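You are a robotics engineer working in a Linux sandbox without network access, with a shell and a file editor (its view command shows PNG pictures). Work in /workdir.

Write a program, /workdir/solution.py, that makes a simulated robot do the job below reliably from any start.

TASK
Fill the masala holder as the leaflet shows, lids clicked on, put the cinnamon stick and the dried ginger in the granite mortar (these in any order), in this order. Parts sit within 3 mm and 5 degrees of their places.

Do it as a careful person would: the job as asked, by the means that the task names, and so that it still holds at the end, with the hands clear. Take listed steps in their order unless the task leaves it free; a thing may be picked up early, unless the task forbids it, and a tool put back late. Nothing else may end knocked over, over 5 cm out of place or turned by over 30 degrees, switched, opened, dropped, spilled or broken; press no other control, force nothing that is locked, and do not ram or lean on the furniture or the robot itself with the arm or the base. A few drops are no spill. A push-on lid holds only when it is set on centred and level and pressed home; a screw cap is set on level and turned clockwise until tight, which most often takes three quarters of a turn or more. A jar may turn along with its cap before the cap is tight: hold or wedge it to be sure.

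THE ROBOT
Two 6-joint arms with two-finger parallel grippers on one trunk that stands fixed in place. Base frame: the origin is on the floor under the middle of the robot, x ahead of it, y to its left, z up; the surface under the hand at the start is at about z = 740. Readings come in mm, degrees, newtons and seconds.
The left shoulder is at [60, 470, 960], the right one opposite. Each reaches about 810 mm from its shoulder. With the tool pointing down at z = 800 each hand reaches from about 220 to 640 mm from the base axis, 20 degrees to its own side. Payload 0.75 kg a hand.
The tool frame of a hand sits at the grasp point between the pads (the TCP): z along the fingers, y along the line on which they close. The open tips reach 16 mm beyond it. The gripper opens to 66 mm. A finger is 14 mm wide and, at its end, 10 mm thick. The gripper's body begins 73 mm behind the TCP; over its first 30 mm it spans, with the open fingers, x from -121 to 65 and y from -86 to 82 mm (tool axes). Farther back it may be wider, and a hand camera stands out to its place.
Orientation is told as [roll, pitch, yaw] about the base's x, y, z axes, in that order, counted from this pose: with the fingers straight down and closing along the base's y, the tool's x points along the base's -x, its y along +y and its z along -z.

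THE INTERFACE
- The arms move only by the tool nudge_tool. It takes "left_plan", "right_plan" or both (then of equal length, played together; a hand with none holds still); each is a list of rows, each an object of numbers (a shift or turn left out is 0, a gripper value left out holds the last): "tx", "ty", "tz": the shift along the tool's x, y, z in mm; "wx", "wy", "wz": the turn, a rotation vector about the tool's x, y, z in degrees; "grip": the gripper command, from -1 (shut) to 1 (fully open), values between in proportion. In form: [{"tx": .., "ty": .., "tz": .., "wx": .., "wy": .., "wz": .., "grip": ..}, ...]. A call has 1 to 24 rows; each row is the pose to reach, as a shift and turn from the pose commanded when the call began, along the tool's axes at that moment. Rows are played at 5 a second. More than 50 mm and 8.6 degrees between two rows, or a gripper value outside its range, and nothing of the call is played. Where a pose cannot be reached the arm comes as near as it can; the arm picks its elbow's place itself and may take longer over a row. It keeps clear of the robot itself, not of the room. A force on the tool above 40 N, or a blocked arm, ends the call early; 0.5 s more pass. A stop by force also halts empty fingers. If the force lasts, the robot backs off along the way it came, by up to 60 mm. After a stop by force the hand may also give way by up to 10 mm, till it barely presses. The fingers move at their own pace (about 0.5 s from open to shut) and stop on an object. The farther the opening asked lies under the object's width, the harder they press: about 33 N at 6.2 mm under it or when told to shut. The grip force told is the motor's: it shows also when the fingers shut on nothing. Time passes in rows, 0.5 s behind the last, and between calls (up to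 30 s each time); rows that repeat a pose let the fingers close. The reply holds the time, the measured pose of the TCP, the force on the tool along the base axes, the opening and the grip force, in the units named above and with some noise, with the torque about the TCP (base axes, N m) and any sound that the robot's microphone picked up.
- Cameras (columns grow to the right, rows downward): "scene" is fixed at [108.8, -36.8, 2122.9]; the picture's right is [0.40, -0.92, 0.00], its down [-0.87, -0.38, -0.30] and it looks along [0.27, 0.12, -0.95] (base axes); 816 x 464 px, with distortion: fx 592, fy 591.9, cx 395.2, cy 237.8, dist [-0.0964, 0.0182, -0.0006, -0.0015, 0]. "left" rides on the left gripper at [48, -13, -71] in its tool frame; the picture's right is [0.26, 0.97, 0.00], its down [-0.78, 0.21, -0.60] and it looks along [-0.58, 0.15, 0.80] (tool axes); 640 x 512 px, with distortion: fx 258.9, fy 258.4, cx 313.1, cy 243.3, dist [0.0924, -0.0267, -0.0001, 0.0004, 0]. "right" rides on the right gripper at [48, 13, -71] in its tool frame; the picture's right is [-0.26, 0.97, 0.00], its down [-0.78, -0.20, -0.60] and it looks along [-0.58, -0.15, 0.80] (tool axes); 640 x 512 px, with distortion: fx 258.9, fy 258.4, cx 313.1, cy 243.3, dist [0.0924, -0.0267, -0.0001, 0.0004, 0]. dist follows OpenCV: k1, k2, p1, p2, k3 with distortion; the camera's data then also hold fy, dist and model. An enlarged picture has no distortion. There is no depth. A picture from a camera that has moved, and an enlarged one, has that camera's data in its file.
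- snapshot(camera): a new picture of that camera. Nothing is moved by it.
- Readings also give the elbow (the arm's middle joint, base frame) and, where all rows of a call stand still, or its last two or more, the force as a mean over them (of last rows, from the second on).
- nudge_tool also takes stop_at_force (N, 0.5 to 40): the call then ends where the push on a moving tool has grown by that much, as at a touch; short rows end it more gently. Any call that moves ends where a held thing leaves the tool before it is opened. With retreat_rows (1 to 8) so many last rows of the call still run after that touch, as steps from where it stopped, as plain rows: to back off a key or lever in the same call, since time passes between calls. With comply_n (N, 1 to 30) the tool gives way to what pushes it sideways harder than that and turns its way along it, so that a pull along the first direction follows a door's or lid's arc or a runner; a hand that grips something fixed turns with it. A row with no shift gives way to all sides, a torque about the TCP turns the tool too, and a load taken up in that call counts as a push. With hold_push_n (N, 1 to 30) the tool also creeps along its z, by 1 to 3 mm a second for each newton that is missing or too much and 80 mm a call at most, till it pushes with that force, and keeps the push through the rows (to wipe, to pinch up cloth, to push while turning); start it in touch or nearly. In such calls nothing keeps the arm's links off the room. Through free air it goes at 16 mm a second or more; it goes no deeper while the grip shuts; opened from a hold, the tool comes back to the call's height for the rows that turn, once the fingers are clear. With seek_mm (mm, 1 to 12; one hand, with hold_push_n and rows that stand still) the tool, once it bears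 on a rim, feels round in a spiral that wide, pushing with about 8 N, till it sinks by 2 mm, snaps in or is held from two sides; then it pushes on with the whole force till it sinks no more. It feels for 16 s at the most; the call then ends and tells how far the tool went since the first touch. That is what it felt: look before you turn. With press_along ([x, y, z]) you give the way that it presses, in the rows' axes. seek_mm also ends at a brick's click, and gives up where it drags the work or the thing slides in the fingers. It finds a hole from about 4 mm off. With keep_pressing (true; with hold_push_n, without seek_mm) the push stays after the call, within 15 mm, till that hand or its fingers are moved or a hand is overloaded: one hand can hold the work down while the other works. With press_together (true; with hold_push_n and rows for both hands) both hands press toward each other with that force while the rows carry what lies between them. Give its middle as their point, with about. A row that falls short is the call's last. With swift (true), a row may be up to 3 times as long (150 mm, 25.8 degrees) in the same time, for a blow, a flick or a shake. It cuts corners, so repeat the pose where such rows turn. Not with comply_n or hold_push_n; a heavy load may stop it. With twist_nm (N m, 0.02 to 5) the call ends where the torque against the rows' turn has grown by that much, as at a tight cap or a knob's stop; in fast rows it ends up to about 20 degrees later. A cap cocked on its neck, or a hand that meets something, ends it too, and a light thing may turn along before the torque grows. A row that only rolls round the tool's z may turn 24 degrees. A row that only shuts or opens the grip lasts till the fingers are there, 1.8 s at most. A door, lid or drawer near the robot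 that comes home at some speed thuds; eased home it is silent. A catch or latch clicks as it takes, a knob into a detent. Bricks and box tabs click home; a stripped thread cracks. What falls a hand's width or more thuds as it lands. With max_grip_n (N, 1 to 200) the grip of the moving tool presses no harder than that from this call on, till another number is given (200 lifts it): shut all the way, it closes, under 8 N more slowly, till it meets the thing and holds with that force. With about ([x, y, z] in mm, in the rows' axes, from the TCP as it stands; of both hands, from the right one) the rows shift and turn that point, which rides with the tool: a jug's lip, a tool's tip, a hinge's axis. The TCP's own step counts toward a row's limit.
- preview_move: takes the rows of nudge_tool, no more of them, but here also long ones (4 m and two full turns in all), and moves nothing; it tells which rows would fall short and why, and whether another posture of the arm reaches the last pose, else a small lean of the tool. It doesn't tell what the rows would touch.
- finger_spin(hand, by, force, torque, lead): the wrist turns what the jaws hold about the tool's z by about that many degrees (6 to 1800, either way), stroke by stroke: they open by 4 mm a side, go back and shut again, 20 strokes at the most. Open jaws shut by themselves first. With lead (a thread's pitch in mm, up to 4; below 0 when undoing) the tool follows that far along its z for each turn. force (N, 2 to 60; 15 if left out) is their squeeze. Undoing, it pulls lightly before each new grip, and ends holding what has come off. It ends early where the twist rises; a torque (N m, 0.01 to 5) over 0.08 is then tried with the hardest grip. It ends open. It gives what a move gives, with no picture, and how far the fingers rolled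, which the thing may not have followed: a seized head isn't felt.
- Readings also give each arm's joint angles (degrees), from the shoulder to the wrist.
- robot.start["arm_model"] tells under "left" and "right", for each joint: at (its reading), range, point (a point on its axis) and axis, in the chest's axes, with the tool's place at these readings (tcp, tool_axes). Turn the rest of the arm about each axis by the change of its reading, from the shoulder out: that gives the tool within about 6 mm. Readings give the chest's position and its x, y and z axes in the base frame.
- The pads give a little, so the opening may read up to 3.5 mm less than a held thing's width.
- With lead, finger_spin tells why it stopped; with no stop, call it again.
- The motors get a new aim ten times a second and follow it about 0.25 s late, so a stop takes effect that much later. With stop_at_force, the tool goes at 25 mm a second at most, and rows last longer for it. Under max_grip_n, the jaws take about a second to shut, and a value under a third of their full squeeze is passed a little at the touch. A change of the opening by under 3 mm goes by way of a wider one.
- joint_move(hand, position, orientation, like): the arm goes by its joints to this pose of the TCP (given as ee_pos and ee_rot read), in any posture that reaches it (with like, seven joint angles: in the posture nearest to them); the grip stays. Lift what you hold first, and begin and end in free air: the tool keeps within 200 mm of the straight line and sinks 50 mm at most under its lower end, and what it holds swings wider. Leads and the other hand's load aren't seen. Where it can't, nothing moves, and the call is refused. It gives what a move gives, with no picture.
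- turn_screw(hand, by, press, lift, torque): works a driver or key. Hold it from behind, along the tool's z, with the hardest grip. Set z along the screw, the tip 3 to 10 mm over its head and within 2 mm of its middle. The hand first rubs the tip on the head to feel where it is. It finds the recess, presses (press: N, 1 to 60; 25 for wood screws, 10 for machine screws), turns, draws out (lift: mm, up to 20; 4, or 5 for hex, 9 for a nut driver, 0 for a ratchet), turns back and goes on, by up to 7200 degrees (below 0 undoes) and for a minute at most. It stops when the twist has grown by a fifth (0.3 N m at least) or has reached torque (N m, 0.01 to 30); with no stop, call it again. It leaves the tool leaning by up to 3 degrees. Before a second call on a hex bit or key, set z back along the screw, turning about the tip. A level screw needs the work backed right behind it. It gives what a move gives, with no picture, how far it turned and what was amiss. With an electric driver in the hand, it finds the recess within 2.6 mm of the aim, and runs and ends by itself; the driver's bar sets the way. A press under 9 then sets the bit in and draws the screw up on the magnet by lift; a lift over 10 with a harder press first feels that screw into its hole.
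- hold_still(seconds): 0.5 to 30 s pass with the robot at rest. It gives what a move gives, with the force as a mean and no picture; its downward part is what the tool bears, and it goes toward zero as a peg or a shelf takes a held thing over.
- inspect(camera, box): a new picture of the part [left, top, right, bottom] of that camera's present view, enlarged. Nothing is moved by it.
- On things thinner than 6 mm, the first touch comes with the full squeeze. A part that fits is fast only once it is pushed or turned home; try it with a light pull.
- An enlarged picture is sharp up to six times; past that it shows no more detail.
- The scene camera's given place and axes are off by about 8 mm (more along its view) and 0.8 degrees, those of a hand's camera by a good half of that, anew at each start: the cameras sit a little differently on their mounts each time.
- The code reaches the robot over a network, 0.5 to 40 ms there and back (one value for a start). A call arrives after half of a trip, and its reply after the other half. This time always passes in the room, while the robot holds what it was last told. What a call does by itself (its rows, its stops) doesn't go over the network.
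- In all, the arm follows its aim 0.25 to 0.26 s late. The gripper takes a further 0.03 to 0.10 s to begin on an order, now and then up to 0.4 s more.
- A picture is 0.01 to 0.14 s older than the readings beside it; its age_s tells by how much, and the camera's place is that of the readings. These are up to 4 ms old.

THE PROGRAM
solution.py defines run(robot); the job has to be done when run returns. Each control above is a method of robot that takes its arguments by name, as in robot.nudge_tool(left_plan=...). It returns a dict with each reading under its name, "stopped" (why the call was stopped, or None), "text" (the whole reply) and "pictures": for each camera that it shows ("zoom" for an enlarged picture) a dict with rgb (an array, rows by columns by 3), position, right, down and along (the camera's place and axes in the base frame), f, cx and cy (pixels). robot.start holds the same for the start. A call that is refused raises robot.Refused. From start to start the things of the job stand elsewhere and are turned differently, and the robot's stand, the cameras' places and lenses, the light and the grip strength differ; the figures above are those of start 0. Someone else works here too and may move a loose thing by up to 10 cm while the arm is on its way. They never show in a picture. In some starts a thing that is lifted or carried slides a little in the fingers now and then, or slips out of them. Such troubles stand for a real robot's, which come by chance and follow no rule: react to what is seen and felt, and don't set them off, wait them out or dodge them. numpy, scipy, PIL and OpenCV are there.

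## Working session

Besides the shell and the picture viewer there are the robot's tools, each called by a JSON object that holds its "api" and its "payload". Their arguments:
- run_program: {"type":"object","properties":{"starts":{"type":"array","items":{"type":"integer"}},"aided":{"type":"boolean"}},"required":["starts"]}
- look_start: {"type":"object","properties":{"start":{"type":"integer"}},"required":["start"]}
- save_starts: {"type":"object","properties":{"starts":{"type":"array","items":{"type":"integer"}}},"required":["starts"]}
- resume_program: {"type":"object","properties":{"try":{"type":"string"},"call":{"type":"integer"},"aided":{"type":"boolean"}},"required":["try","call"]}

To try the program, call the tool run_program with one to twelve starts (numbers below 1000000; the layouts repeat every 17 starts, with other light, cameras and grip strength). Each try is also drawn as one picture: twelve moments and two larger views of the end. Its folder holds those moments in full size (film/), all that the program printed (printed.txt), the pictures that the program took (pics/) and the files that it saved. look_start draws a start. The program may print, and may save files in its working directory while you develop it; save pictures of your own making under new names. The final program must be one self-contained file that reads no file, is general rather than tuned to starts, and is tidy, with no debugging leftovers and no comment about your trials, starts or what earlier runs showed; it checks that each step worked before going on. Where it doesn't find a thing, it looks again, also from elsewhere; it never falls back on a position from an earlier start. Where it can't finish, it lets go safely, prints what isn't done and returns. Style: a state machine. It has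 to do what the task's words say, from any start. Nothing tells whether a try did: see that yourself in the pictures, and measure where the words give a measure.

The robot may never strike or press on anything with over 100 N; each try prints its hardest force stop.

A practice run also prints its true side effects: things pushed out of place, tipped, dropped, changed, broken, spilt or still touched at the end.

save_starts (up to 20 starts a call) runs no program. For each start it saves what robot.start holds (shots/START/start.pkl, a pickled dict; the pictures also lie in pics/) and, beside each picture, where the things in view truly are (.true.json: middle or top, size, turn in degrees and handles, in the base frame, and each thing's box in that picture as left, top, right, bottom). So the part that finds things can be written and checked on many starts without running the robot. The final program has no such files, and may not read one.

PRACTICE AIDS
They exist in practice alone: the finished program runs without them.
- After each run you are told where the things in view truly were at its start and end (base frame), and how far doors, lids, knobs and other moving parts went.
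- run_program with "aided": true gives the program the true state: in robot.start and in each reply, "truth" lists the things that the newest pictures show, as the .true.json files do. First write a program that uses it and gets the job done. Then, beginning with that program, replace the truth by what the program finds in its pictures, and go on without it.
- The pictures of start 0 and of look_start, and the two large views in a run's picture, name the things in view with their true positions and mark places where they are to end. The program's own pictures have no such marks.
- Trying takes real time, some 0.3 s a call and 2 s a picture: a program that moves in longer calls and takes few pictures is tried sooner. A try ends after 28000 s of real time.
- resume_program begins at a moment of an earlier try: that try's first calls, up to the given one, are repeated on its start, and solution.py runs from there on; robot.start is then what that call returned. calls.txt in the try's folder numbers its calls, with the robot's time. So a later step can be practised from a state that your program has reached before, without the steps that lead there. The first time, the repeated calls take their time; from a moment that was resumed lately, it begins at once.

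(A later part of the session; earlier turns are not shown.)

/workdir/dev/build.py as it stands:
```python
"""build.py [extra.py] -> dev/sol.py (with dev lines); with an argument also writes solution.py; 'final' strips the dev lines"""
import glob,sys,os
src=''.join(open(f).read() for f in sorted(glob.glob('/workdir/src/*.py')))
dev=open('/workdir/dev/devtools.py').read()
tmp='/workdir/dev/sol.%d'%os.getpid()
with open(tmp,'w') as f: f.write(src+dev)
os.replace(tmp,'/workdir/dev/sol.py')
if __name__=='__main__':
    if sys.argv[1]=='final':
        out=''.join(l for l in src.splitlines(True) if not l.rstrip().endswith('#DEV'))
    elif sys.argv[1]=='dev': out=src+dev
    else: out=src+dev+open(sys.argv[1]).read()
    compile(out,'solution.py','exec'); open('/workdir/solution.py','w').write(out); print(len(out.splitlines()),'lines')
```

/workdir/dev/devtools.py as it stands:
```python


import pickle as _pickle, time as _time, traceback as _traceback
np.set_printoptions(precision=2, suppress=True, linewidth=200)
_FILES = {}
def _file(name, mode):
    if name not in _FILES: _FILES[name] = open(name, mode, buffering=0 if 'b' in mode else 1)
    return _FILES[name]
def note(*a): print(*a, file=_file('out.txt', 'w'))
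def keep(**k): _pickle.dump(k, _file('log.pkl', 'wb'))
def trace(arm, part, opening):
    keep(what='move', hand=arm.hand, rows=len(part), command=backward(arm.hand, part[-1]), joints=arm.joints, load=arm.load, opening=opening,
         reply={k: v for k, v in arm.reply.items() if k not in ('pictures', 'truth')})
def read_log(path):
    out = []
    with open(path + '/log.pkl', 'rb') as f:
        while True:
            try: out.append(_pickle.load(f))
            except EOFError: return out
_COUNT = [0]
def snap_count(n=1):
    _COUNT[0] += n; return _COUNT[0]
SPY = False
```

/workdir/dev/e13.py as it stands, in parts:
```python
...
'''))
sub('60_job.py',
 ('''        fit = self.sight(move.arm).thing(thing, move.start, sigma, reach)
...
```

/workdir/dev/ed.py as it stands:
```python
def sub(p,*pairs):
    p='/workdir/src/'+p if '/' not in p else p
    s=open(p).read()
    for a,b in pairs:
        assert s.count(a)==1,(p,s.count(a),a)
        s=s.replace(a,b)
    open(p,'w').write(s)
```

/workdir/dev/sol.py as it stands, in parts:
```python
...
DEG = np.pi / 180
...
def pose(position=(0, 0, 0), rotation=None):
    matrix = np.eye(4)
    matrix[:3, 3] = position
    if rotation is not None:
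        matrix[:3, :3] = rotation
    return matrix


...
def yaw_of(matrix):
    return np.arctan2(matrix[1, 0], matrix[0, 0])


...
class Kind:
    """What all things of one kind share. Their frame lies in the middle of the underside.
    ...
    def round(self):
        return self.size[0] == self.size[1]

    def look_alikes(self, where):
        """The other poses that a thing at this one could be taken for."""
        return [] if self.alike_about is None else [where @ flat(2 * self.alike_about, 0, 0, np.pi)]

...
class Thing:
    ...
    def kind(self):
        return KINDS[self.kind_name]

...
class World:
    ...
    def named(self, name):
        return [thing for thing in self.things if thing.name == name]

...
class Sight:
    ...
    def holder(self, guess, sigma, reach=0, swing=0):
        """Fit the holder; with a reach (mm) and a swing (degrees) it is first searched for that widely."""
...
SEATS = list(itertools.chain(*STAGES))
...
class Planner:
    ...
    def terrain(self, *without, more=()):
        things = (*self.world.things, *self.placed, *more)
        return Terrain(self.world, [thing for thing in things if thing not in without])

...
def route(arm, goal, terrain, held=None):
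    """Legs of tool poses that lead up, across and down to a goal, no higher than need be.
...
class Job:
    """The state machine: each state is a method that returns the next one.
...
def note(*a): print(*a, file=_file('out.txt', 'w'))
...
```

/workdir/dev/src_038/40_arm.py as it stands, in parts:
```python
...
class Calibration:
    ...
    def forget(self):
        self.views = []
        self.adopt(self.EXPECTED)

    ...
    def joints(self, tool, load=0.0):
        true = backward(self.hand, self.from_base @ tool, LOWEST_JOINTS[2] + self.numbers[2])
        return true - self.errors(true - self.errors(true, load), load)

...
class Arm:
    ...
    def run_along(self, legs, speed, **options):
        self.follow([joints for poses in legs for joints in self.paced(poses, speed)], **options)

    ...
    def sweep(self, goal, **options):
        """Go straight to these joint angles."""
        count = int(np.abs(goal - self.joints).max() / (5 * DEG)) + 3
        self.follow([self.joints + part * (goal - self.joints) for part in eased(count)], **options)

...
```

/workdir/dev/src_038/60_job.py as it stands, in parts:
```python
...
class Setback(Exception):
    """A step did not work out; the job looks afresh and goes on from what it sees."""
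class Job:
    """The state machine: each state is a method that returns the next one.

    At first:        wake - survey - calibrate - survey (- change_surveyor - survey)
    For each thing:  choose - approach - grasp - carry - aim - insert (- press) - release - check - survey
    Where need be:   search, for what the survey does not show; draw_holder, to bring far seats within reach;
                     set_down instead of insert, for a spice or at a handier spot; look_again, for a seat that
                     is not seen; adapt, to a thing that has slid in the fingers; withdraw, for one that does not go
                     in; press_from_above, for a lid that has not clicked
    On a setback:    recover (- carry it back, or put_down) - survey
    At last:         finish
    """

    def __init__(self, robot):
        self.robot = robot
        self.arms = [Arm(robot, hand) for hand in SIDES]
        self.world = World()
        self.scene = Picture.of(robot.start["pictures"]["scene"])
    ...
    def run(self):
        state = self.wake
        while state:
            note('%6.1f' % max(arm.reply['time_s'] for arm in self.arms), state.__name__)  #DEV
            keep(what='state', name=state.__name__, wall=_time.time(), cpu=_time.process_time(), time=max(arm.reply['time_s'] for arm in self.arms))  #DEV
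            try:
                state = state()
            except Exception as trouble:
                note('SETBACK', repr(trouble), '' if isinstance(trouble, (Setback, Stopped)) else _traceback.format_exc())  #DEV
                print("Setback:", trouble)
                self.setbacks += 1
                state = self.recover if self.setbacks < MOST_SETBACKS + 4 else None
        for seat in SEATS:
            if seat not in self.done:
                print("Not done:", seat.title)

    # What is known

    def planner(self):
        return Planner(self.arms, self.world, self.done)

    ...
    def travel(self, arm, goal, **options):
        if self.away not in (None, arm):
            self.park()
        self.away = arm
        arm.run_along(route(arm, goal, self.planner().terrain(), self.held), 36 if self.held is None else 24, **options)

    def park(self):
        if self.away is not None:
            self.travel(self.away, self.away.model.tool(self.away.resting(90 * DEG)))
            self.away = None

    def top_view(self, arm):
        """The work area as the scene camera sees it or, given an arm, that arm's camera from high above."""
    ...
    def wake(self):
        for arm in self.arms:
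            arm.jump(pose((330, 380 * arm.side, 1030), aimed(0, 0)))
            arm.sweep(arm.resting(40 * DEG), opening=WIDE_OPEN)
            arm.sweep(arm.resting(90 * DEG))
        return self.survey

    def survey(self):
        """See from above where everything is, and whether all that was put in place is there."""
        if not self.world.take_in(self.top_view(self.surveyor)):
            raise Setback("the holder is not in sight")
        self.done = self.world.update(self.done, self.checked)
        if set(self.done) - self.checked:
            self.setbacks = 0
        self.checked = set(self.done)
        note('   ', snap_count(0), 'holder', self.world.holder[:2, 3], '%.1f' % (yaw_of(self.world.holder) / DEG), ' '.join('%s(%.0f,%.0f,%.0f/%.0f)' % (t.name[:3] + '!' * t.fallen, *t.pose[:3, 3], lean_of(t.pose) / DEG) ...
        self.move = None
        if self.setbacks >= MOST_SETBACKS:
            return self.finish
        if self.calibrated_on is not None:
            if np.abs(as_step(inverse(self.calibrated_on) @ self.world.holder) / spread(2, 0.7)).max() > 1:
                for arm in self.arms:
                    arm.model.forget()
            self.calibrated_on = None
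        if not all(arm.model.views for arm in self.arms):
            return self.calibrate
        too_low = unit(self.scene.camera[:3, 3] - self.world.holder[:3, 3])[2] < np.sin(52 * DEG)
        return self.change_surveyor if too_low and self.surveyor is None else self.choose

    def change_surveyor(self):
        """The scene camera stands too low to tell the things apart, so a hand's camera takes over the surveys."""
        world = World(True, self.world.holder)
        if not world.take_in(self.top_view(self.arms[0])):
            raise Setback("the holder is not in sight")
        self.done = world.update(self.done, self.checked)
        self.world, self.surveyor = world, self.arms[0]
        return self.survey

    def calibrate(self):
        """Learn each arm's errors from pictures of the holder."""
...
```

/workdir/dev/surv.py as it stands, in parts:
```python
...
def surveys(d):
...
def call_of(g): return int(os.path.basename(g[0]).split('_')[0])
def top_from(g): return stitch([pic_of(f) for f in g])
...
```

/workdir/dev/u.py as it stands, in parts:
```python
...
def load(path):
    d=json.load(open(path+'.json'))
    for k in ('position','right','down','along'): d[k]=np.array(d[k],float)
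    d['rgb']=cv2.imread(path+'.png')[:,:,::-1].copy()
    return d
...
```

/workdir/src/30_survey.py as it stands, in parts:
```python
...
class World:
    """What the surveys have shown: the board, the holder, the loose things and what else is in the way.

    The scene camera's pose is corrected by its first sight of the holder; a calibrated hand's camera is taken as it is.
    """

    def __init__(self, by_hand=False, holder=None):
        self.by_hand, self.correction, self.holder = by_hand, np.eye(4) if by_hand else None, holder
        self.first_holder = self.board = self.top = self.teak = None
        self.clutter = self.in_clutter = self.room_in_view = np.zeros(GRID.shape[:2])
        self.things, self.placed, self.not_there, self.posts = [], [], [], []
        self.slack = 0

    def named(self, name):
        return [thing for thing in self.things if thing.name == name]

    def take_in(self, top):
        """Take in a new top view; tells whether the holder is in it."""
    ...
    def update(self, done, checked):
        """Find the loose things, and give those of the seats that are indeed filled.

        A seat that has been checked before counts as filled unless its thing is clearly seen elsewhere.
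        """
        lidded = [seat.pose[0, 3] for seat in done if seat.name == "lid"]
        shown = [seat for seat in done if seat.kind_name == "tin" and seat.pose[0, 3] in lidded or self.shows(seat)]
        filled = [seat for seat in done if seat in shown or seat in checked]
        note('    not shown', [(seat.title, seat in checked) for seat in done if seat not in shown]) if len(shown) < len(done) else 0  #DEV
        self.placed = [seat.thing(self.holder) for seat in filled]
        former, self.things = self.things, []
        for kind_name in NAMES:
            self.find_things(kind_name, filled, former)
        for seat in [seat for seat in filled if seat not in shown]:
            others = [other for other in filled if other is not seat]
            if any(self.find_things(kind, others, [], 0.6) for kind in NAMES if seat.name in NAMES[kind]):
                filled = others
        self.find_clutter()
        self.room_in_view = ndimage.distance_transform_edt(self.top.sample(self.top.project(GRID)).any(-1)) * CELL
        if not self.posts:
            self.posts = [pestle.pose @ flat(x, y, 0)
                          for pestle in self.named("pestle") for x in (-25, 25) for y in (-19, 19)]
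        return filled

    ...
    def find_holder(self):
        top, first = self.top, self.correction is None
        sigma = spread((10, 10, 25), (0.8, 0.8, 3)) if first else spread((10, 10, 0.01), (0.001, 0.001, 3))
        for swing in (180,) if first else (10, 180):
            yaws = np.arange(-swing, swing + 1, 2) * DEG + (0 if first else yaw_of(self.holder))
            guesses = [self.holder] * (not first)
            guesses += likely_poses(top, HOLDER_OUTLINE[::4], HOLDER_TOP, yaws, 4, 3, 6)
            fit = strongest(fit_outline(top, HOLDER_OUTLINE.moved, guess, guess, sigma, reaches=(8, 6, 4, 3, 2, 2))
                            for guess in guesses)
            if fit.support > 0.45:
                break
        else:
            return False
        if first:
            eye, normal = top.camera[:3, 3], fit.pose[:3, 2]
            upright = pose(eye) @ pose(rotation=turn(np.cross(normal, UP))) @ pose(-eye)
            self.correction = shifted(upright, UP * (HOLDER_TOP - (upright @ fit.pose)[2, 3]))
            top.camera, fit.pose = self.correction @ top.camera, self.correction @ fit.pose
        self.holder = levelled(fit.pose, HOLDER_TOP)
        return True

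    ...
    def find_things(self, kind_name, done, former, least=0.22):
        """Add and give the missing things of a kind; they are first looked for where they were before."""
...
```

```bash
cd /workdir; cat > /tmp/e.py <<'E'
from ed import sub
sub('30_survey.py',
('''    The scene camera's pose is corrected by its first sight of the holder; a calibrated hand's camera is taken as it is.
    """

    def __init__(self, by_hand=False, holder=None):
        self.by_hand, self.correction, self.holder = by_hand, np.eye(4) if by_hand else None, holder
''','''    A camera's pose is corrected by its first sight of the holder; that of a hand which has been calibrated on a known
    holder is taken as it is. What a hand sees before that is only provisional.
    """

    def __init__(self, by_hand=False, holder=None):
        self.by_hand, self.correction, self.holder = by_hand, None if holder is None else np.eye(4), holder
        self.provisional = by_hand and holder is None
'''),
('self.things, self.placed, self.not_there, self.posts = [], [], [], []','self.things, self.placed, self.unseen, self.not_there, self.posts = [], [], [], [], []'),
('''                filled = others
''','''                filled = others
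        self.unseen = [seat for seat in filled if seat.depth and seat not in shown]
'''),
('if fit.support > 0.45:\n                break','if fit.support > (0.35 if first else 0.45):\n                break'))
sub('60_job.py',
('''    At first:        wake - survey - calibrate - survey (- change_surveyor - survey)
    For each thing:  choose - approach - grasp - carry - aim - insert (- press) - release - check - survey
    Where need be:   search, for what the survey does not show; draw_holder, to bring far seats within reach;
                     set_down instead of insert, for a spice or at a handier spot; look_again, for a seat that
                     is not seen; adapt, to a thing that has slid in the fingers; withdraw, for one that does not go
                     in; press_from_above, for a lid that has not clicked
''','''    At first:        wake - survey - take_stock - calibrate
    For each thing:  survey - take_stock - choose - approach - grasp - carry - aim - insert (- press) - release - check
    Where need be:   change_surveyor and search, for what the survey does not show; draw_holder, to bring far seats
                     within reach; set_down instead of insert, for a spice or at a handier spot; look_again, for a
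                     seat that is not seen; adapt, to a thing that has slid in the fingers; withdraw, for one that
                     does not go in; press_from_above, for a lid that has not clicked
'''),
('''                print("Not done:", seat.title)
''','''                print("Not done:", seat.title)
            elif seat in self.world.unseen:
                print("No longer seen:", seat.title)
'''),
('''        self.away = arm
        arm.run_along(route(arm, goal, self.planner().terrain(), self.held), 36 if self.held is None else 24, **options)
''','''        self.away = arm
        if self.world.holder is None:
            # Till the holder is found, all ways lie high above the table.
            arm.sweep(arm.model.joints(goal), **options)
        else:
            legs = route(arm, goal, self.planner().terrain(), self.held)
            arm.run_along(legs, 36 if self.held is None else 24, **options)
'''),
('''        """See from above where everything is, and whether all that was put in place is there."""
        if not self.world.take_in(self.top_view(self.surveyor)):
            raise Setback("the holder is not in sight")
        self.done''','''        """Look at the work area from above."""
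        if self.world.provisional or not self.world.take_in(self.top_view(self.surveyor)):
            return self.change_surveyor
        return self.take_stock

    def change_surveyor(self):
        """A hand's camera takes over the surveys where the holder is not seen or the scene camera stands too low."""
        if not self.calibrated():
            self.forget_calibration()
        for arm in self.arms:
            world = World(True, self.world.holder if self.calibrated() else None)
            if world.take_in(self.top_view(arm)):
                self.world, self.surveyor, self.calibrated_on = world, arm, None
                return self.take_stock
        raise Setback("the holder is not in sight")

    def take_stock(self):
        """Find in the survey where everything is, and whether all that was put in place is there."""
        self.done'''),
('''                for arm in self.arms:
                    arm.model.forget()
            self.calibrated_on = None
        if not all(arm.model.views for arm in self.arms):
''','''                self.forget_calibration()
            self.calibrated_on = None
        if not self.calibrated():
'''),
('''    def change_surveyor(self):
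        """The scene camera stands too low to tell the things apart, so a hand's camera takes over the surveys."""
        world = World(True, self.world.holder)
        if not world.take_in(self.top_view(self.arms[0])):
            raise Setback("the holder is not in sight")
        self.done = world.update(self.done, self.checked)
        self.world, self.surveyor = world, self.arms[0]
        return self.survey

''',''),
('''    def planner(self):''','''    def calibrated(self):
        return all(arm.model.views for arm in self.arms)

    def forget_calibration(self):
        for arm in self.arms:
            arm.model.forget()

    def planner(self):'''))
E
./py /tmp/e.py; sed -n '/def follow/,/def sweep/p' src/40_arm.py; cat dev/x_flip.py
cat > /tmp/a.py <<'E'
from surv import *
d='/workdir/runs/038_start1155'
gs=[x for x in surveys(d) if len(x)==14]
w=World(); w.take_in(top_from(gs[0])); w.update([],set())
w.take_in(top_from([g for g in gs if call_of(g)==516][0])); w.update(SEATS[:10],set(SEATS)); print([(t.name,t.pose[:2,3],yaw_of(t.pose)/DEG) for t in w.things],[s.title for s in w.unseen])
w.things=[]; print([(t.name,t.pose[:2,3],yaw_of(t.pose)/DEG) for t in w.find_things('scoop',[],[])])
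w.take_in(top_from(gs[-1])); f=w.update(SEATS,set(SEATS)); print(len(f),[s.title for s in w.unseen])
d='/workdir/runs/038_start1153'
w=World(); print(w.take_in(top_from(surveys(d)[0][:4])), w.holder[:3,3], w.board[:3,3]); w.update([],set()); print([(t.name,t.pose[:2,3]) for t in w.things])
E
./py /tmp/a.py
```

```text
    def follow(self, path, free=True, **options):
        """Run through these joint angles, leading each joint by its lag. A move through free air teaches the lag."""
        commands, last, direction = [], self.joints, np.zeros(6)
        for joints in path:
            moving = np.abs(joints - last) > 0.08 * DEG
            if direction[1] < 0 and moving[1] and joints[1] > last[1]:
                commands += commands[-1:]
            direction = np.where(moving, np.sign(joints - last), direction)
            commands.append(joints + self.lag(joints, direction))
            last = np.where(moving, joints, last)
        self.play(commands, **options)
        keep(what='miss', hand=self.hand, free=free, load=self.load, direction=direction, miss=path[-1] - self.joints, dz=(self.tool - self.model.tool(path[-1], self.load))[:3, 3], joints=self.joints, time=self.reply['time_s'])  #DEV
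        if free:
            miss = np.clip(path[-1] - self.joints, -0.5 * DEG, 0.5 * DEG) * [0.3, 0.3, 0.15, 0, 0, 0]
            self.learned += miss * [direction < 0, direction > 0]

    def paced(self, poses, speed):
        """Joint angles, one set a row, for a gentle run through these tool poses at about speed (mm a row)."""
        joints = np.array([self.model.joints(where, self.load) for where in poses])
        shifts = np.linalg.norm(np.diff([where[:3, 3] for where in poses], axis=0), axis=1)
        swings = np.abs(np.diff(joints, axis=0)).max(1) / (0.18 * DEG)
        rows = np.r_[0, np.cumsum(np.maximum(shifts, swings) / speed + 1e-6)]
        times = rows[-1] * eased(int(rows[-1] * 1.3) + 2)
        return list(np.array([np.interp(times, rows, angles) for angles in joints.T]).T)

    def run_along(self, legs, speed, **options):
        self.follow([joints for poses in legs for joints in self.paced(poses, speed)], **options)

    def glide(self, goal, speed=14, **options):
        """Move the tool along a straight line."""
        self.run_along([[between(self.tool, goal, part) for part in np.linspace(0, 1, 8)]], speed, **options)

    def trim(self, point, target, tolerance=0.5, tries=5):
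        """Bring a point of the tool over a target with the wrist alone, the other joints being too coarse for that."""
        for index in range(tries + 1):
            miss = (target - apply(self.tool, point))[:2]
            if np.linalg.norm(miss) < tolerance or index == tries:
                return np.linalg.norm(miss)
            tool, axes, points = chain(self.hand, self.joints)
            slopes = np.cross(axes, apply(tool, point) - points)[3:5, :2].T
            change = np.linalg.solve(slopes.T @ slopes + 30 ** 2 * np.eye(2), slopes.T @ miss)
            self.play([self.command + np.r_[0, 0, 0, np.clip(change, -1.5 * DEG, 1.5 * DEG), 0]])

    def sink(self, depth):
        """Go down by a few mm from where the tool is, keeping whatever the wrist has been trimmed by."""
        if depth < 0.3:
            return
        lower = self.model.joints(shifted(self.tool, -UP * depth), self.load)
        change, command = lower - self.joints, self.command
        if change[1] > -0.1 * DEG:
            command[1] = max(command[1], self.joints[1] + self.lag(self.joints, 1)[1])
        else:
            command[1] = self.joints[1] + self.lag(self.joints, -1)[1]
        self.play([command + part * change for part in eased(2 + int(depth / 4))])

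    def push(self, newtons):
        """Press down harder by this much."""
        self.play([self.command + torques(self.hand, self.joints, -newtons * UP, own_weight=False) / STIFFNESS])

    def relax(self):
        """Stop pressing on whatever the tool touches."""
        self.play([self.joints + self.lag(self.joints, 0)] * 2)

    def grip(self, opening):
        self.play([self.command] * 2, opening)

    def sweep(self, goal, **options):


_choose = Job.choose
def choose(self):
    if not getattr(self, 'flipped', 0) and self.planner().due and self.planner().due[0].name == 'pestle':
        self.flipped = 1
        for thing in self.world.named('pestle'):
            thing.pose = thing.pose @ flat(0, 0, 0, np.pi)
            note('    FLIPPED on purpose')
    return _choose(self)
Job.choose = choose
[('scoop', array([584.53, -89.1 ]), np.float64(78.16960496700787)), ('cinnamon', array([567.22, 164.  ]), np.float64(90.79993068510552)), ('ginger', array([263.47, 137.5 ]), np.float64(7.280344184957765))] []
[('scoop', array([584.54, -89.1 ]), np.float64(78.16112055569049))]
13 ['lid on the tea tin']
True [ 521.24 -140.23  766.  ] [ 470.62 -102.84  746.  ]
[('mortar', array([ 473.23, -435.57])), ('clove', array([550.61, 132.28])), ('cardamom', array([425.94,  97.61])), ('lid', array([309.07,  48.92])), ('lid', array([580.98, 206.85])), ('scoop', array([ 345.21, -426.8 ])), ('cinnamon', array([300.32, -27.51]))]
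```

```bash
cd /workdir; for s in 1141 1142 1143 1144 1145 1147 1148 1151 1152 1153 1154 1155; do echo $s $((s%17)) $(python -c "import json;print(json.load(open('runs/038_start$s/pics/000_scene.json'))['position'])"); done; sed -n '/def play/,/def follow/p' src/40_arm.py
```

```text
1141 2 [261.6, -162.0, 1750.3]
1142 3 [61.5, -301.0, 2075.2]
1143 4 [0.3, 243.7, 2117.2]
1144 5 [213.9, -590.0, 1443.0]
1145 6 [382.2, -33.4, 1848.4]
1147 8 [360.9, -313.2, 1731.7]
1148 9 [50.4, 81.6, 2152.1]
1151 12 [247.6, 155.8, 1827.9]
1152 13 [295.6, 130.5, 1827.5]
1153 14 [-988.4, -1217.7, 2092.1]
1154 15 [285.3, 61.7, 1818.3]
1155 16 [268.7, 195.9, 1819.6]
    def play(self, commands, opening=None, **options):
        """Play joint commands, one a row."""
        poses, last = [], self.commanded
        for joints in commands:
            goal = forward(self.hand, joints)
            gap = as_step(inverse(last) @ goal)
            count = int(max(np.linalg.norm(gap[:3]) / 49, np.linalg.norm(gap[3:]) / (8.4 * DEG))) + 1
            poses += [between(last, goal, (index + 1) / count) for index in range(count)]
            last = goal
        for first in range(0, len(poses), 24):
            part = poses[first:first + 24]
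            steps = [as_step(inverse(self.commanded) @ goal) / spread(1, 1) for goal in part]
            rows = [dict(zip(("tx", "ty", "tz", "wx", "wy", "wz"), map(float, six))) for six in steps]
            if opening is not None:
                rows[0]["grip"] = float(np.clip(opening / 33 - 1, -1, 1))
            self.take(self.robot.nudge_tool(**{self.hand + "_plan": rows}, **options))
            self.commanded = part[-1]
            trace(self, part, opening)  #DEV
            if self.reply["stopped"]:
                note('    STOP', self.reply['text'][:300].replace('\n', ' | '))  #DEV
                self.commanded, self.in_step = self.reading, False
                raise Stopped(self.reply["stopped"])

    def follow(self, path, free=True, **options):
```

```bash
cd /workdir; cat > dev/x_blind.py <<'E'


_top_view = Job.top_view
def top_view(self, arm):
    top = _top_view(self, arm)
    if arm is None and round(self.scene.camera[0, 3]) in (262, 62, 214, 361, 248):
        top.rgb[:] = 40
        note('    BLINDED on purpose')
    return top
Job.top_view = top_view

_choose = Job.choose
def choose(self):
    if not getattr(self, 'flipped', 0) and self.planner().due and self.planner().due[0].name == 'scoop':
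        self.flipped = 1
        for thing in self.world.named('scoop'):
            thing.pose = thing.kind.look_alikes(thing.pose)[0]
            note('    FLIPPED on purpose')
    return _choose(self)
Job.choose = choose
E
python dev/build.py dev/x_blind.py
```

```text
2677 lines
```

{"api": "run_program", "payload": {"starts": [1153,1155,1141,1142,1144,1147,1151,1148]}}

```text
start 1153: the program ran to its end; ended at 1145 s after 700 calls; force stops 0; side effects: none; picture: runs/039_start1153/film.png
truly, at the start (base frame, mm): teak masala holder middle [533.0, -159.0, 756.0], turned -88.0 degrees; clove tin middle [566.0, 112.0, 772.0], turned -17.0 degrees; cardamom tin middle [442.0, 79.0, 772.0], turned -46.0 degrees; pepper tin middle [356.0, 202.0, 772.0], turned 15.0 degrees; tea leaf tin middle [395.0, 275.0, 772.0], turned -159.0 degrees; granite mortar middle [481.0, -453.0, 773.0], turned 169.0 degrees; granite pestle middle [567.0, -401.0, 760.0], turned -91.0 degrees; wooden scoop middle [353.0, -443.0, 755.0], turned -150.0 degrees; steel tin lid middle [327.0, 34.0, 753.0], turned -92.0 degrees; steel tin lid middle [485.0, 315.0, 751.0], turned 19.0 degrees; steel tin lid middle [599.0, 188.0, 753.0], turned -123.0 degrees; steel tin lid middle [597.0, 296.0, 753.0], turned 51.0 degrees; cinnamon stick middle [315.0, -43.0, 754.0], turned 63.0 degrees; dried ginger middle [333.0, -273.0, 754.0], turned 56.0 degrees; cream work board middle [485.0, -119.0, 745.0], turned -91.0 degrees
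truly, at the end (base frame, mm): teak masala holder middle [533.0, -159.0, 756.0], turned -88.0 degrees; clove tin middle [595.0, -38.0, 780.0], turned -82.0 degrees; cardamom tin middle [597.0, -118.0, 780.0], turned -68.0 degrees; pepper tin middle [601.0, -197.0, 780.0], turned 56.0 degrees; tea leaf tin middle [604.0, -277.0, 780.0], turned 172.0 degrees; granite mortar middle [484.0, -77.0, 781.0], turned 159.0 degrees; granite pestle middle [514.0, -236.0, 768.0], turned -89.0 degrees; wooden scoop middle [463.0, -235.0, 763.0], turned -88.0 degrees; steel tin lid middle [595.0, -38.0, 803.0], turned -135.0 degrees; steel tin lid middle [597.0, -118.0, 803.0], turned -64.0 degrees; steel tin lid middle [604.0, -277.0, 803.0], turned 163.0 degrees; steel tin lid middle [601.0, -197.0, 803.0], turned -26.0 degrees; cinnamon stick middle [496.0, -88.0, 788.0], turned 45.0 degrees; dried ginger middle [485.0, -79.0, 779.0], turned 44.0 degrees

start 1155: the program ran to its end; ended at 791 s after 693 calls; force stops 0; side effects: none; picture: runs/039_start1155/film.png
truly, at the start (base frame, mm): teak masala holder middle [447.0, 68.0, 756.0], turned -90.0 degrees; clove tin middle [359.0, 501.0, 770.0], turned -83.0 degrees; cardamom tin middle [408.0, 381.0, 772.0], turned -63.0 degrees; pepper tin middle [262.0, 453.0, 772.0], turned -104.0 degrees; tea leaf tin middle [263.0, 244.0, 772.0], turned -52.0 degrees; granite mortar middle [402.0, -177.0, 773.0], turned 90.0 degrees; granite pestle middle [520.0, -212.0, 760.0], turned -90.0 degrees; wooden scoop middle [601.0, -99.0, 755.0], turned 77.0 degrees; steel tin lid middle [430.0, 458.0, 753.0], turned 0.0 degrees; steel tin lid middle [674.0, 168.0, 747.0], turned 1.0 degrees; steel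 tin lid middle [602.0, 268.0, 753.0], turned -156.0 degrees; steel tin lid middle [570.0, 461.0, 753.0], turned -83.0 degrees; cinnamon stick middle [586.0, 155.0, 754.0], turned -90.0 degrees; dried ginger middle [282.0, 133.0, 754.0], turned 6.0 degrees; cream work board middle [432.0, 68.0, 745.0], turned -90.0 degrees
truly, at the end (base frame, mm): teak masala holder middle [447.0, 68.0, 756.0], turned -90.0 degrees; clove tin middle [513.0, 189.0, 780.0], turned -129.0 degrees; cardamom tin middle [514.0, 109.0, 780.0], turned -58.0 degrees; pepper tin middle [512.0, 29.0, 780.0], turned -5.0 degrees; tea leaf tin middle [513.0, -52.0, 780.0], turned 39.0 degrees; granite mortar middle [402.0, 153.0, 781.0], turned -166.0 degrees; granite pestle middle [426.0, -5.0, 768.0], turned -90.0 degrees; wooden scoop middle [589.0, -160.0, 755.0], turned 124.0 degrees; steel tin lid middle [514.0, 109.0, 803.0], turned -39.0 degrees; steel tin lid middle [513.0, -52.0, 803.0], turned -24.0 degrees; steel tin lid middle [513.0, 189.0, 803.0], turned 162.0 degrees; steel tin lid middle [512.0, 29.0, 803.0], turned -127.0 degrees; cinnamon stick middle [586.0, 155.0, 754.0], turned -90.0 degrees; dried ginger middle [282.0, 133.0, 754.0], turned 6.0 degrees
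Setback: stopped in row 10 (right hand): the held thing left the tool; the commanded pose is now the measured one
Setback: stopped in row 20 (right hand): the held thing left the tool; the commanded pose is now the measured one
Setback: no way is seen to get the scoop in its slot
Setback: no way is seen to get the scoop in its slot
Setback: no way is seen to get the scoop in its slot
Setback: no way is seen to get the scoop in its slot
Setback: no way is seen to get the scoop in its slot
Setback: no way is seen to get the scoop in its slot
Not done: scoop in its slot
Not done: cinnamon in the mortar
Not done: ginger in the mortar

start 1141: the program ran to its end; ended at 895 s after 599 calls; force stops 0; side effects: none; picture: runs/039_start1141/film.png
truly, at the start (base frame, mm): teak masala holder middle [447.0, 68.0, 756.0], turned -90.0 degrees; clove tin middle [503.0, 519.0, 766.0], turned 74.0 degrees; cardamom tin middle [282.0, 269.0, 772.0], turned -125.0 degrees; pepper tin middle [358.0, 310.0, 772.0], turned 145.0 degrees; tea leaf tin middle [646.0, 408.0, 766.0], turned -73.0 degrees; granite mortar middle [426.0, -265.0, 773.0], turned -141.0 degrees; granite pestle middle [520.0, -212.0, 760.0], turned -90.0 degrees; wooden scoop middle [303.0, -249.0, 755.0], turned 33.0 degrees; steel tin lid middle [541.0, 432.0, 753.0], turned 4.0 degrees; steel tin lid middle [534.0, 286.0, 753.0], turned 97.0 degrees; steel tin lid middle [635.0, 253.0, 751.0], turned 153.0 degrees; steel tin lid middle [369.0, 479.0, 753.0], turned 40.0 degrees; cinnamon stick middle [599.0, 136.0, 754.0], turned -13.0 degrees; dried ginger middle [379.0, -147.0, 754.0], turned 128.0 degrees; cream work board middle [432.0, 68.0, 745.0], turned -90.0 degrees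; leaflet middle [792.0, 57.0, 873.0], turned -91.0 degrees
truly, at the end (base frame, mm): teak masala holder middle [446.0, 69.0, 756.0], turned -90.0 degrees; clove tin middle [511.0, 189.0, 780.0], turned 45.0 degrees; cardamom tin middle [513.0, 108.0, 780.0], turned -149.0 degrees; pepper tin middle [513.0, 29.0, 780.0], turned -151.0 degrees; tea leaf tin middle [513.0, -52.0, 780.0], turned -96.0 degrees; granite mortar middle [400.0, 153.0, 781.0], turned -14.0 degrees; granite pestle middle [424.0, -6.0, 768.0], turned -90.0 degrees; wooden scoop middle [372.0, -8.0, 763.0], turned -90.0 degrees; steel tin lid middle [513.0, 29.0, 803.0], turned -26.0 degrees; steel tin lid middle [511.0, 189.0, 803.0], turned 137.0 degrees; steel tin lid middle [513.0, -52.0, 803.0], turned 114.0 degrees; steel tin lid middle [513.0, 108.0, 803.0], turned 0.0 degrees; cinnamon stick middle [401.0, 153.0, 779.0], turned -43.0 degrees; dried ginger middle [403.0, 154.0, 795.0], turned -45.0 degrees

start 1142: the program ran to its end; ended at 993 s after 651 calls; force stops 0; side effects: none; picture: runs/039_start1142/film.png
truly, at the start (base frame, mm): teak masala holder middle [497.0, 18.0, 756.0], turned -90.0 degrees; clove tin middle [371.0, 235.0, 772.0], turned 60.0 degrees; cardamom tin middle [333.0, 70.0, 772.0], turned 66.0 degrees; pepper tin middle [360.0, 386.0, 772.0], turned -15.0 degrees; tea leaf tin middle [355.0, 155.0, 772.0], turned -95.0 degrees; granite mortar middle [477.0, -334.0, 773.0], turned -130.0 degrees; granite pestle middle [570.0, -262.0, 760.0], turned -90.0 degrees; wooden scoop middle [328.0, -285.0, 755.0], turned -68.0 degrees; steel tin lid middle [724.0, 267.0, 747.0], turned -129.0 degrees; steel tin lid middle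 [519.0, 447.0, 752.0], turned -17.0 degrees; steel tin lid middle [682.0, 92.0, 751.0], turned 22.0 degrees; steel tin lid middle [562.0, 257.0, 753.0], turned 125.0 degrees; cinnamon stick middle [382.0, 312.0, 754.0], turned -164.0 degrees; dried ginger middle [306.0, 272.0, 754.0], turned -140.0 degrees; cream work board middle [482.0, 18.0, 745.0], turned -90.0 degrees
truly, at the end (base frame, mm): teak masala holder middle [497.0, 19.0, 756.0], turned -90.0 degrees; clove tin middle [563.0, 139.0, 780.0], turned 74.0 degrees; cardamom tin middle [563.0, 60.0, 780.0], turned 112.0 degrees; pepper tin middle [563.0, -21.0, 780.0], turned 59.0 degrees; tea leaf tin middle [564.0, -101.0, 780.0], turned -103.0 degrees; granite mortar middle [452.0, 104.0, 781.0], turned -124.0 degrees; granite pestle middle [475.0, -57.0, 768.0], turned -90.0 degrees; wooden scoop middle [424.0, -57.0, 763.0], turned -90.0 degrees; steel tin lid middle [563.0, -21.0, 803.0], turned -156.0 degrees; steel tin lid middle [564.0, -101.0, 803.0], turned -69.0 degrees; steel tin lid middle [563.0, 139.0, 803.0], turned 7.0 degrees; steel tin lid middle [563.0, 60.0, 803.0], turned 119.0 degrees; cinnamon stick middle [451.0, 103.0, 779.0], turned 135.0 degrees; dried ginger middle [454.0, 98.0, 795.0], turned 126.0 degrees
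Setback: the lid is no longer in sight
Setback: stopped in row 12 (right hand): the held thing left the tool; the commanded pose is now the measured one

start 1144: the program ran to its end; ended at 990 s after 667 calls; force stops 0; side effects: none; picture: runs/039_start1144/film.png
truly, at the start (base frame, mm): teak masala holder middle [497.0, 68.0, 756.0], turned -90.0 degrees; cardamom tin middle [335.0, 298.0, 772.0], turned 130.0 degrees; pepper tin middle [625.0, 296.0, 772.0], turned -132.0 degrees; tea leaf tin middle [344.0, 214.0, 772.0], turned 3.0 degrees; granite mortar middle [452.0, -177.0, 773.0], turned 90.0 degrees; granite pestle middle [570.0, -212.0, 760.0], turned -90.0 degrees; wooden scoop middle [406.0, -286.0, 755.0], turned -118.0 degrees; steel tin lid middle [721.0, 365.0, 747.0], turned -57.0 degrees; steel tin lid middle [612.0, 405.0, 753.0], turned 117.0 degrees; steel tin lid middle [507.0, 507.0, 751.0], turned -178.0 degrees; steel tin lid middle [376.0, 449.0, 753.0], turned -95.0 degrees; cinnamon stick middle [341.0, -161.0, 754.0], turned -45.0 degrees; dried ginger middle [328.0, -60.0, 754.0], turned 140.0 degrees; cream work board middle [482.0, 68.0, 745.0], turned -90.0 degrees; leaflet middle [810.0, 79.0, 873.0], turned -96.0 degrees
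truly, at the end (base frame, mm): teak masala holder middle [495.0, 68.0, 756.0], turned -90.0 degrees; clove tin middle [563.0, 187.0, 780.0], turned 135.0 degrees; cardamom tin middle [560.0, 108.0, 780.0], turned -172.0 degrees; pepper tin middle [561.0, 29.0, 780.0], turned -154.0 degrees; tea leaf tin middle [561.0, -52.0, 780.0], turned -34.0 degrees; granite mortar middle [451.0, 152.0, 781.0], turned 128.0 degrees; granite pestle middle [473.0, -9.0, 768.0], turned -90.0 degrees; wooden scoop middle [420.0, -7.0, 763.0], turned -91.0 degrees; steel tin lid middle [563.0, 187.0, 803.0], turned -87.0 degrees; steel tin lid middle [561.0, 29.0, 803.0], turned 103.0 degrees; steel tin lid middle [561.0, -52.0, 803.0], turned 116.0 degrees; steel tin lid middle [560.0, 108.0, 803.0], turned -55.0 degrees; cinnamon stick middle [451.0, 151.0, 779.0], turned -41.0 degrees; dried ginger middle [451.0, 154.0, 795.0], turned 138.0 degrees
Setback: the clove tin is not where it was

start 1147: the program ran to its end; ended at 1033 s after 662 calls; force stops 0; side effects: none; picture: runs/039_start1147/film.png
truly, at the start (base frame, mm): teak masala holder middle [507.0, -44.0, 756.0], turned -90.0 degrees; clove tin middle [318.0, 127.0, 772.0], turned 178.0 degrees; cardamom tin middle [538.0, 458.0, 766.0], turned -74.0 degrees; pepper tin middle [436.0, 388.0, 770.0], turned 169.0 degrees; tea leaf tin middle [694.0, 76.0, 769.0], turned -119.0 degrees; granite mortar middle [475.0, -339.0, 773.0], turned -160.0 degrees; granite pestle middle [581.0, -324.0, 760.0], turned -90.0 degrees; wooden scoop middle [355.0, -227.0, 755.0], turned 113.0 degrees; steel tin lid middle [513.0, 289.0, 753.0], turned -9.0 degrees; steel tin lid middle [489.0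, 189.0, 753.0], turned 137.0 degrees; steel tin lid middle [655.0, 331.0, 753.0], turned 54.0 degrees; steel tin lid middle [662.0, 190.0, 753.0], turned -102.0 degrees; cinnamon stick middle [377.0, 191.0, 754.0], turned -138.0 degrees; dried ginger middle [364.0, -66.0, 754.0], turned 20.0 degrees; cream work board middle [492.0, -44.0, 745.0], turned -90.0 degrees
truly, at the end (base frame, mm): teak masala holder middle [507.0, -44.0, 756.0], turned -90.0 degrees; clove tin middle [573.0, 75.0, 780.0], turned -125.0 degrees; cardamom tin middle [574.0, -4.0, 780.0], turned -27.0 degrees; pepper tin middle [573.0, -85.0, 780.0], turned 101.0 degrees; tea leaf tin middle [573.0, -163.0, 780.0], turned -137.0 degrees; granite mortar middle [460.0, 40.0, 781.0], turned -157.0 degrees; granite pestle middle [485.0, -119.0, 768.0], turned -89.0 degrees; wooden scoop middle [434.0, -117.0, 763.0], turned -90.0 degrees; steel tin lid middle [573.0, -85.0, 803.0], turned -38.0 degrees; steel tin lid middle [573.0, -163.0, 803.0], turned 132.0 degrees; steel tin lid middle [573.0, 75.0, 803.0], turned 30.0 degrees; steel tin lid middle [574.0, -4.0, 803.0], turned -121.0 degrees; cinnamon stick middle [468.0, 34.0, 790.0], turned 134.0 degrees; dried ginger middle [460.0, 40.0, 779.0], turned 49.0 degrees
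Setback: the tea tin is not where it was

start 1151: the program ran to its end; ended at 717 s after 518 calls; force stops 0; side effects: none; picture: runs/039_start1151/film.png
truly, at the start (base frame, mm): teak masala holder middle [495.0, 4.0, 756.0], turned -91.0 degrees; clove tin middle [657.0, 144.0, 772.0], turned -134.0 degrees; cardamom tin middle [314.0, 166.0, 772.0], turned 57.0 degrees; pepper tin middle [337.0, 96.0, 772.0], turned 90.0 degrees; tea leaf tin middle [310.0, 354.0, 772.0], turned 128.0 degrees; granite mortar middle [448.0, -241.0, 773.0], turned 89.0 degrees; granite pestle middle [565.0, -277.0, 760.0], turned -91.0 degrees; wooden scoop middle [475.0, -362.0, 755.0], turned -141.0 degrees; steel tin lid middle [459.0, 347.0, 753.0], turned 85.0 degrees; steel tin lid middle [616.0, 226.0, 753.0], turned 40.0 degrees; steel tin lid middle [650.0, 424.0, 752.0], turned -139.0 degrees; steel tin lid middle [715.0, 258.0, 747.0], turned 9.0 degrees; cinnamon stick middle [427.0, 207.0, 754.0], turned 152.0 degrees; dried ginger middle [348.0, -3.0, 754.0], turned 11.0 degrees; cream work board middle [480.0, 4.0, 745.0], turned -91.0 degrees
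truly, at the end (base frame, mm): teak masala holder middle [495.0, 4.0, 756.0], turned -91.0 degrees; clove tin middle [562.0, 124.0, 780.0], turned -141.0 degrees; cardamom tin middle [560.0, 43.0, 780.0], turned 6.0 degrees; pepper tin middle [561.0, -37.0, 780.0], turned 80.0 degrees; tea leaf tin middle [561.0, -116.0, 780.0], turned 77.0 degrees; granite mortar middle [448.0, -241.0, 773.0], turned 89.0 degrees; granite pestle middle [565.0, -277.0, 760.0], turned -91.0 degrees; wooden scoop middle [475.0, -362.0, 755.0], turned -141.0 degrees; steel tin lid middle [562.0, 124.0, 803.0], turned 66.0 degrees; steel tin lid middle [561.0, 43.0, 803.0], turned 42.0 degrees; steel tin lid middle [561.0, -37.0, 803.0], turned 141.0 degrees; steel tin lid middle [792.0, 271.0, 747.0], turned 12.0 degrees; cinnamon stick middle [427.0, 207.0, 754.0], turned 152.0 degrees; dried ginger middle [348.0, -3.0, 754.0], turned 11.0 degrees
Setback: the lid is no longer in sight
Setback: no way is seen to get the lid on the tea tin
Setback: no way is seen to get the lid on the tea tin
Setback: no way is seen to get the lid on the tea tin
Setback: no way is seen to get the lid on the tea tin
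Setback: no way is seen to get the lid on the tea tin
Setback: no way is seen to get the lid on the tea tin
Setback: no way is seen to get the lid on the tea tin
Not done: lid on the tea tin
Not done: mortar in its recess
Not done: pestle in its slot
Not done: scoop in its slot
Not done: cinnamon in the mortar
Not done: ginger in the mortar

start 1148: the program ran to its end; ended at 725 s after 502 calls; force stops 0; side effects: none; picture: runs/039_start1148/film.png
truly, at the start (base frame, mm): teak masala holder middle [447.0, 68.0, 756.0], turned -90.0 degrees; clove tin middle [267.0, 461.0, 772.0], turned -105.0 degrees; cardamom tin middle [399.0, 506.0, 769.0], turned 19.0 degrees; pepper tin middle [281.0, 232.0, 772.0], turned -30.0 degrees; tea leaf tin middle [662.0, 174.0, 766.0], turned 45.0 degrees; granite mortar middle [299.0, -250.0, 773.0], turned -66.0 degrees; granite pestle middle [520.0, -212.0, 760.0], turned -90.0 degrees; wooden scoop middle [421.0, -282.0, 755.0], turned 149.0 degrees; steel tin lid middle [537.0, 542.0, 747.0], turned 145.0 degrees; steel tin lid middle [637.0, 81.0, 751.0], turned -42.0 degrees; steel tin lid middle [560.0, 362.0, 753.0], turned 123.0 degrees; steel tin lid middle [632.0, 268.0, 751.0], turned -12.0 degrees; cinnamon stick middle [279.0, 67.0, 754.0], turned 103.0 degrees; dried ginger middle [296.0, -29.0, 754.0], turned 113.0 degrees; cream work board middle [432.0, 68.0, 745.0], turned -90.0 degrees
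truly, at the end (base frame, mm): teak masala holder middle [447.0, 71.0, 756.0], turned -90.0 degrees; clove tin middle [515.0, 190.0, 780.0], turned -145.0 degrees; cardamom tin middle [515.0, 110.0, 780.0], turned -51.0 degrees; pepper tin middle [514.0, 30.0, 780.0], turned 42.0 degrees; tea leaf tin middle [514.0, -49.0, 780.0], turned 10.0 degrees; granite mortar middle [403.0, 155.0, 781.0], turned 93.0 degrees; granite pestle middle [423.0, -2.0, 768.0], turned -90.0 degrees; wooden scoop middle [375.0, 49.0, 775.0], turned 90.0 degrees; steel tin lid middle [515.0, 110.0, 803.0], turned 97.0 degrees; steel tin lid middle [515.0, 190.0, 803.0], turned -92.0 degrees; steel tin lid middle [514.0, 30.0, 803.0], turned 90.0 degrees; steel tin lid middle [514.0, -49.0, 803.0], turned -53.0 degrees; cinnamon stick middle [403.0, 155.0, 779.0], turned 137.0 degrees; dried ginger middle [403.0, 155.0, 795.0], turned 135.0 degrees
```

```bash
cd /workdir; grep -n "FLIPPED" -B3 -A45 runs/039_start1148/out.txt | cut -c1-220; for s in 1153 1155 1141 1142 1144 1147; do grep -A8 FLIPPED runs/039_start$s/out.txt | grep -E "either|found" | cut -c1-150; done
```

```text
275- 621.5 take_stock
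276-    174 holder [435.57  66.78] -90.8 sco(408,-284,746/0) cin(268,66,746/0) gin(286,-30,746/0)
277- 621.5 choose
278:    FLIPPED on purpose
279-    scoop right to scoop in its slot tilt 8 effort 3.8 
280- 621.5 approach
281-      either way 0.50 0.54
282-    found [ 0.4  -0.68  1.09] lean 0.1 (0.0) yaw -0.6 support 0.76 0.73 68
283- 630.3 grasp
284-    found [-0.56  0.6  -0.49] lean 0.1 (0.1) yaw -0.3 support 0.69 0.66 63
285-    at [ 0.73 -0.89 -1.13] dz 1.0 q2 35.3 q5 54.1
286-    width 25.1 33.2
287- 637.2 carry
288-    bent [ -80  -80 -160   80] dip 0 cost 933 plain 1658
289- 647.6 aim
290-    in hand [-1.6  -0.35  1.22 -0.04 -0.41  0.36] support 0.59 48 width 25.1
291-    holder [ 0.02  0.01 -0.27  0.11  0.05  0.  ] support 0.73 78
292- 647.6 insert
293-    trimmed [-0.4  0.  13.5] 0.6 [-3.5, -4.2, 4.6] []
294-    entered [-0.   0.1 10.4] 0.6 [-3.4, -4.8, 9.4] []
295-    centred [-0.   0.1 10.4] 0.6 [-3.4, -4.8, 9.4] []
296-    feel [0. 0.] [-0.   0.1 10.4] 0.6 [-3.4, -4.8, 9.4] []
297-    feel [0. 0.] [-0.   0.1 10.4] 0.6 [-3.4, -4.8, 9.4] []
298-    feel [0.35 1.25] [0.8 0.7 7.8] 0.8 [-4.3, -6.1, 10.2] []
299-    caught [1.6 1.6 6.3] 1.0 [-6.1, -8.3, 10.5] []
300-    down [1.6 1.6 6.3] 1.0 [-6.1, -8.3, 10.5] []
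301- 659.0 release
302- 662.8 check
303-    check [2.31 0.89 1.73] lean 3.4 yaw 0.8 pitch -1.0 support 0.31 27 holder 0.79 130 []
304- 662.8 survey
305- 667.4 take_stock
306-      shows scoop in its slot scoop 0.20 [-0.59  0.6 ]
307-    187 holder [437.33  69.06] -90.8 cin(268,66,746/0) gin(286,-30,746/0)
308- 667.4 choose
309-    cinnamon left to cinnamon in the mortar tilt -10 effort 3.5 
310- 667.4 approach
311-    found [ 0.36  0.08 -1.48] lean 0.0 (0.0) yaw -0.5 support 1.00 1.00 64
312- 674.2 grasp
313-    found [-0.02 -0.28  0.36] lean 0.0 (0.0) yaw 0.4 support 1.00 1.00 64
314-    at [-0.17  0.38 -1.02] dz 1.0 q2 44.0 q5 62.3
315-    width 13.3 32.8
316- 679.5 carry
317-    bent [ 80   0   0 -80] dip 0 cost 1518 plain 1856
318- 685.2 aim
319-    in hand [ 1.09  0.48 -0.51 -0.01 -0.33 -0.14] support 0.93 40 width 13.3
320-    holder [ 0.81 -0.52 -1.17  0.02  0.   -0.01] support 0.96 95
321- 685.2 set_down
322-    down [ 0.21  0.43 -2.42] [1.1, -0.7, 1.2]
323- 687.3 release
      either way 0.35 0.50
    found [-42.79 -26.29   0.79] lean 0.1 (0.0) yaw 179.2 support 0.80 0.75 93
    found [-0.74  0.57  0.31] lean 0.1 (0.1) yaw -0.8 support 0.83 0.79 89
      either way 0.45 0.56
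    found [10.84 47.09 -0.38] lean 0.0 (0.0) yaw 179.0 support 0.89 0.85 108
    found [-1.44 -0.55 -0.62] lean 0.0 (0.0) yaw -0.6 support 0.88 0.86 108
      either way 0.39 0.50
    found [42.05 27.49  0.89] lean 0.1 (0.0) yaw -178.8 support 0.77 0.70 93
    found [-0.2  -0.76  0.07] lean 0.0 (0.1) yaw -1.1 support 0.85 0.81 105
      either way 0.52 0.60
    found [ 18.26 -43.88   0.97] lean 0.1 (0.0) yaw -178.8 support 0.89 0.87 109
    found [ 0.17 -1.61  0.23] lean 0.0 (0.1) yaw 0.7 support 0.84 0.81 83
      either way 0.38 0.55
    found [-23.52 -43.35   0.9 ] lean 0.1 (0.0) yaw 178.3 support 0.83 0.78 96
    found [-0.96 -0.14  0.9 ] lean 0.2 (0.1) yaw 0.1 support 0.85 0.81 88
      either way 0.44 0.64
    found [-23.52  47.07   0.75] lean 0.1 (0.0) yaw -179.6 support 0.98 0.97 119
    found [-0.32 -0.38  1.  ] lean 0.0 (0.1) yaw -0.2 support 0.80 0.77 86
```

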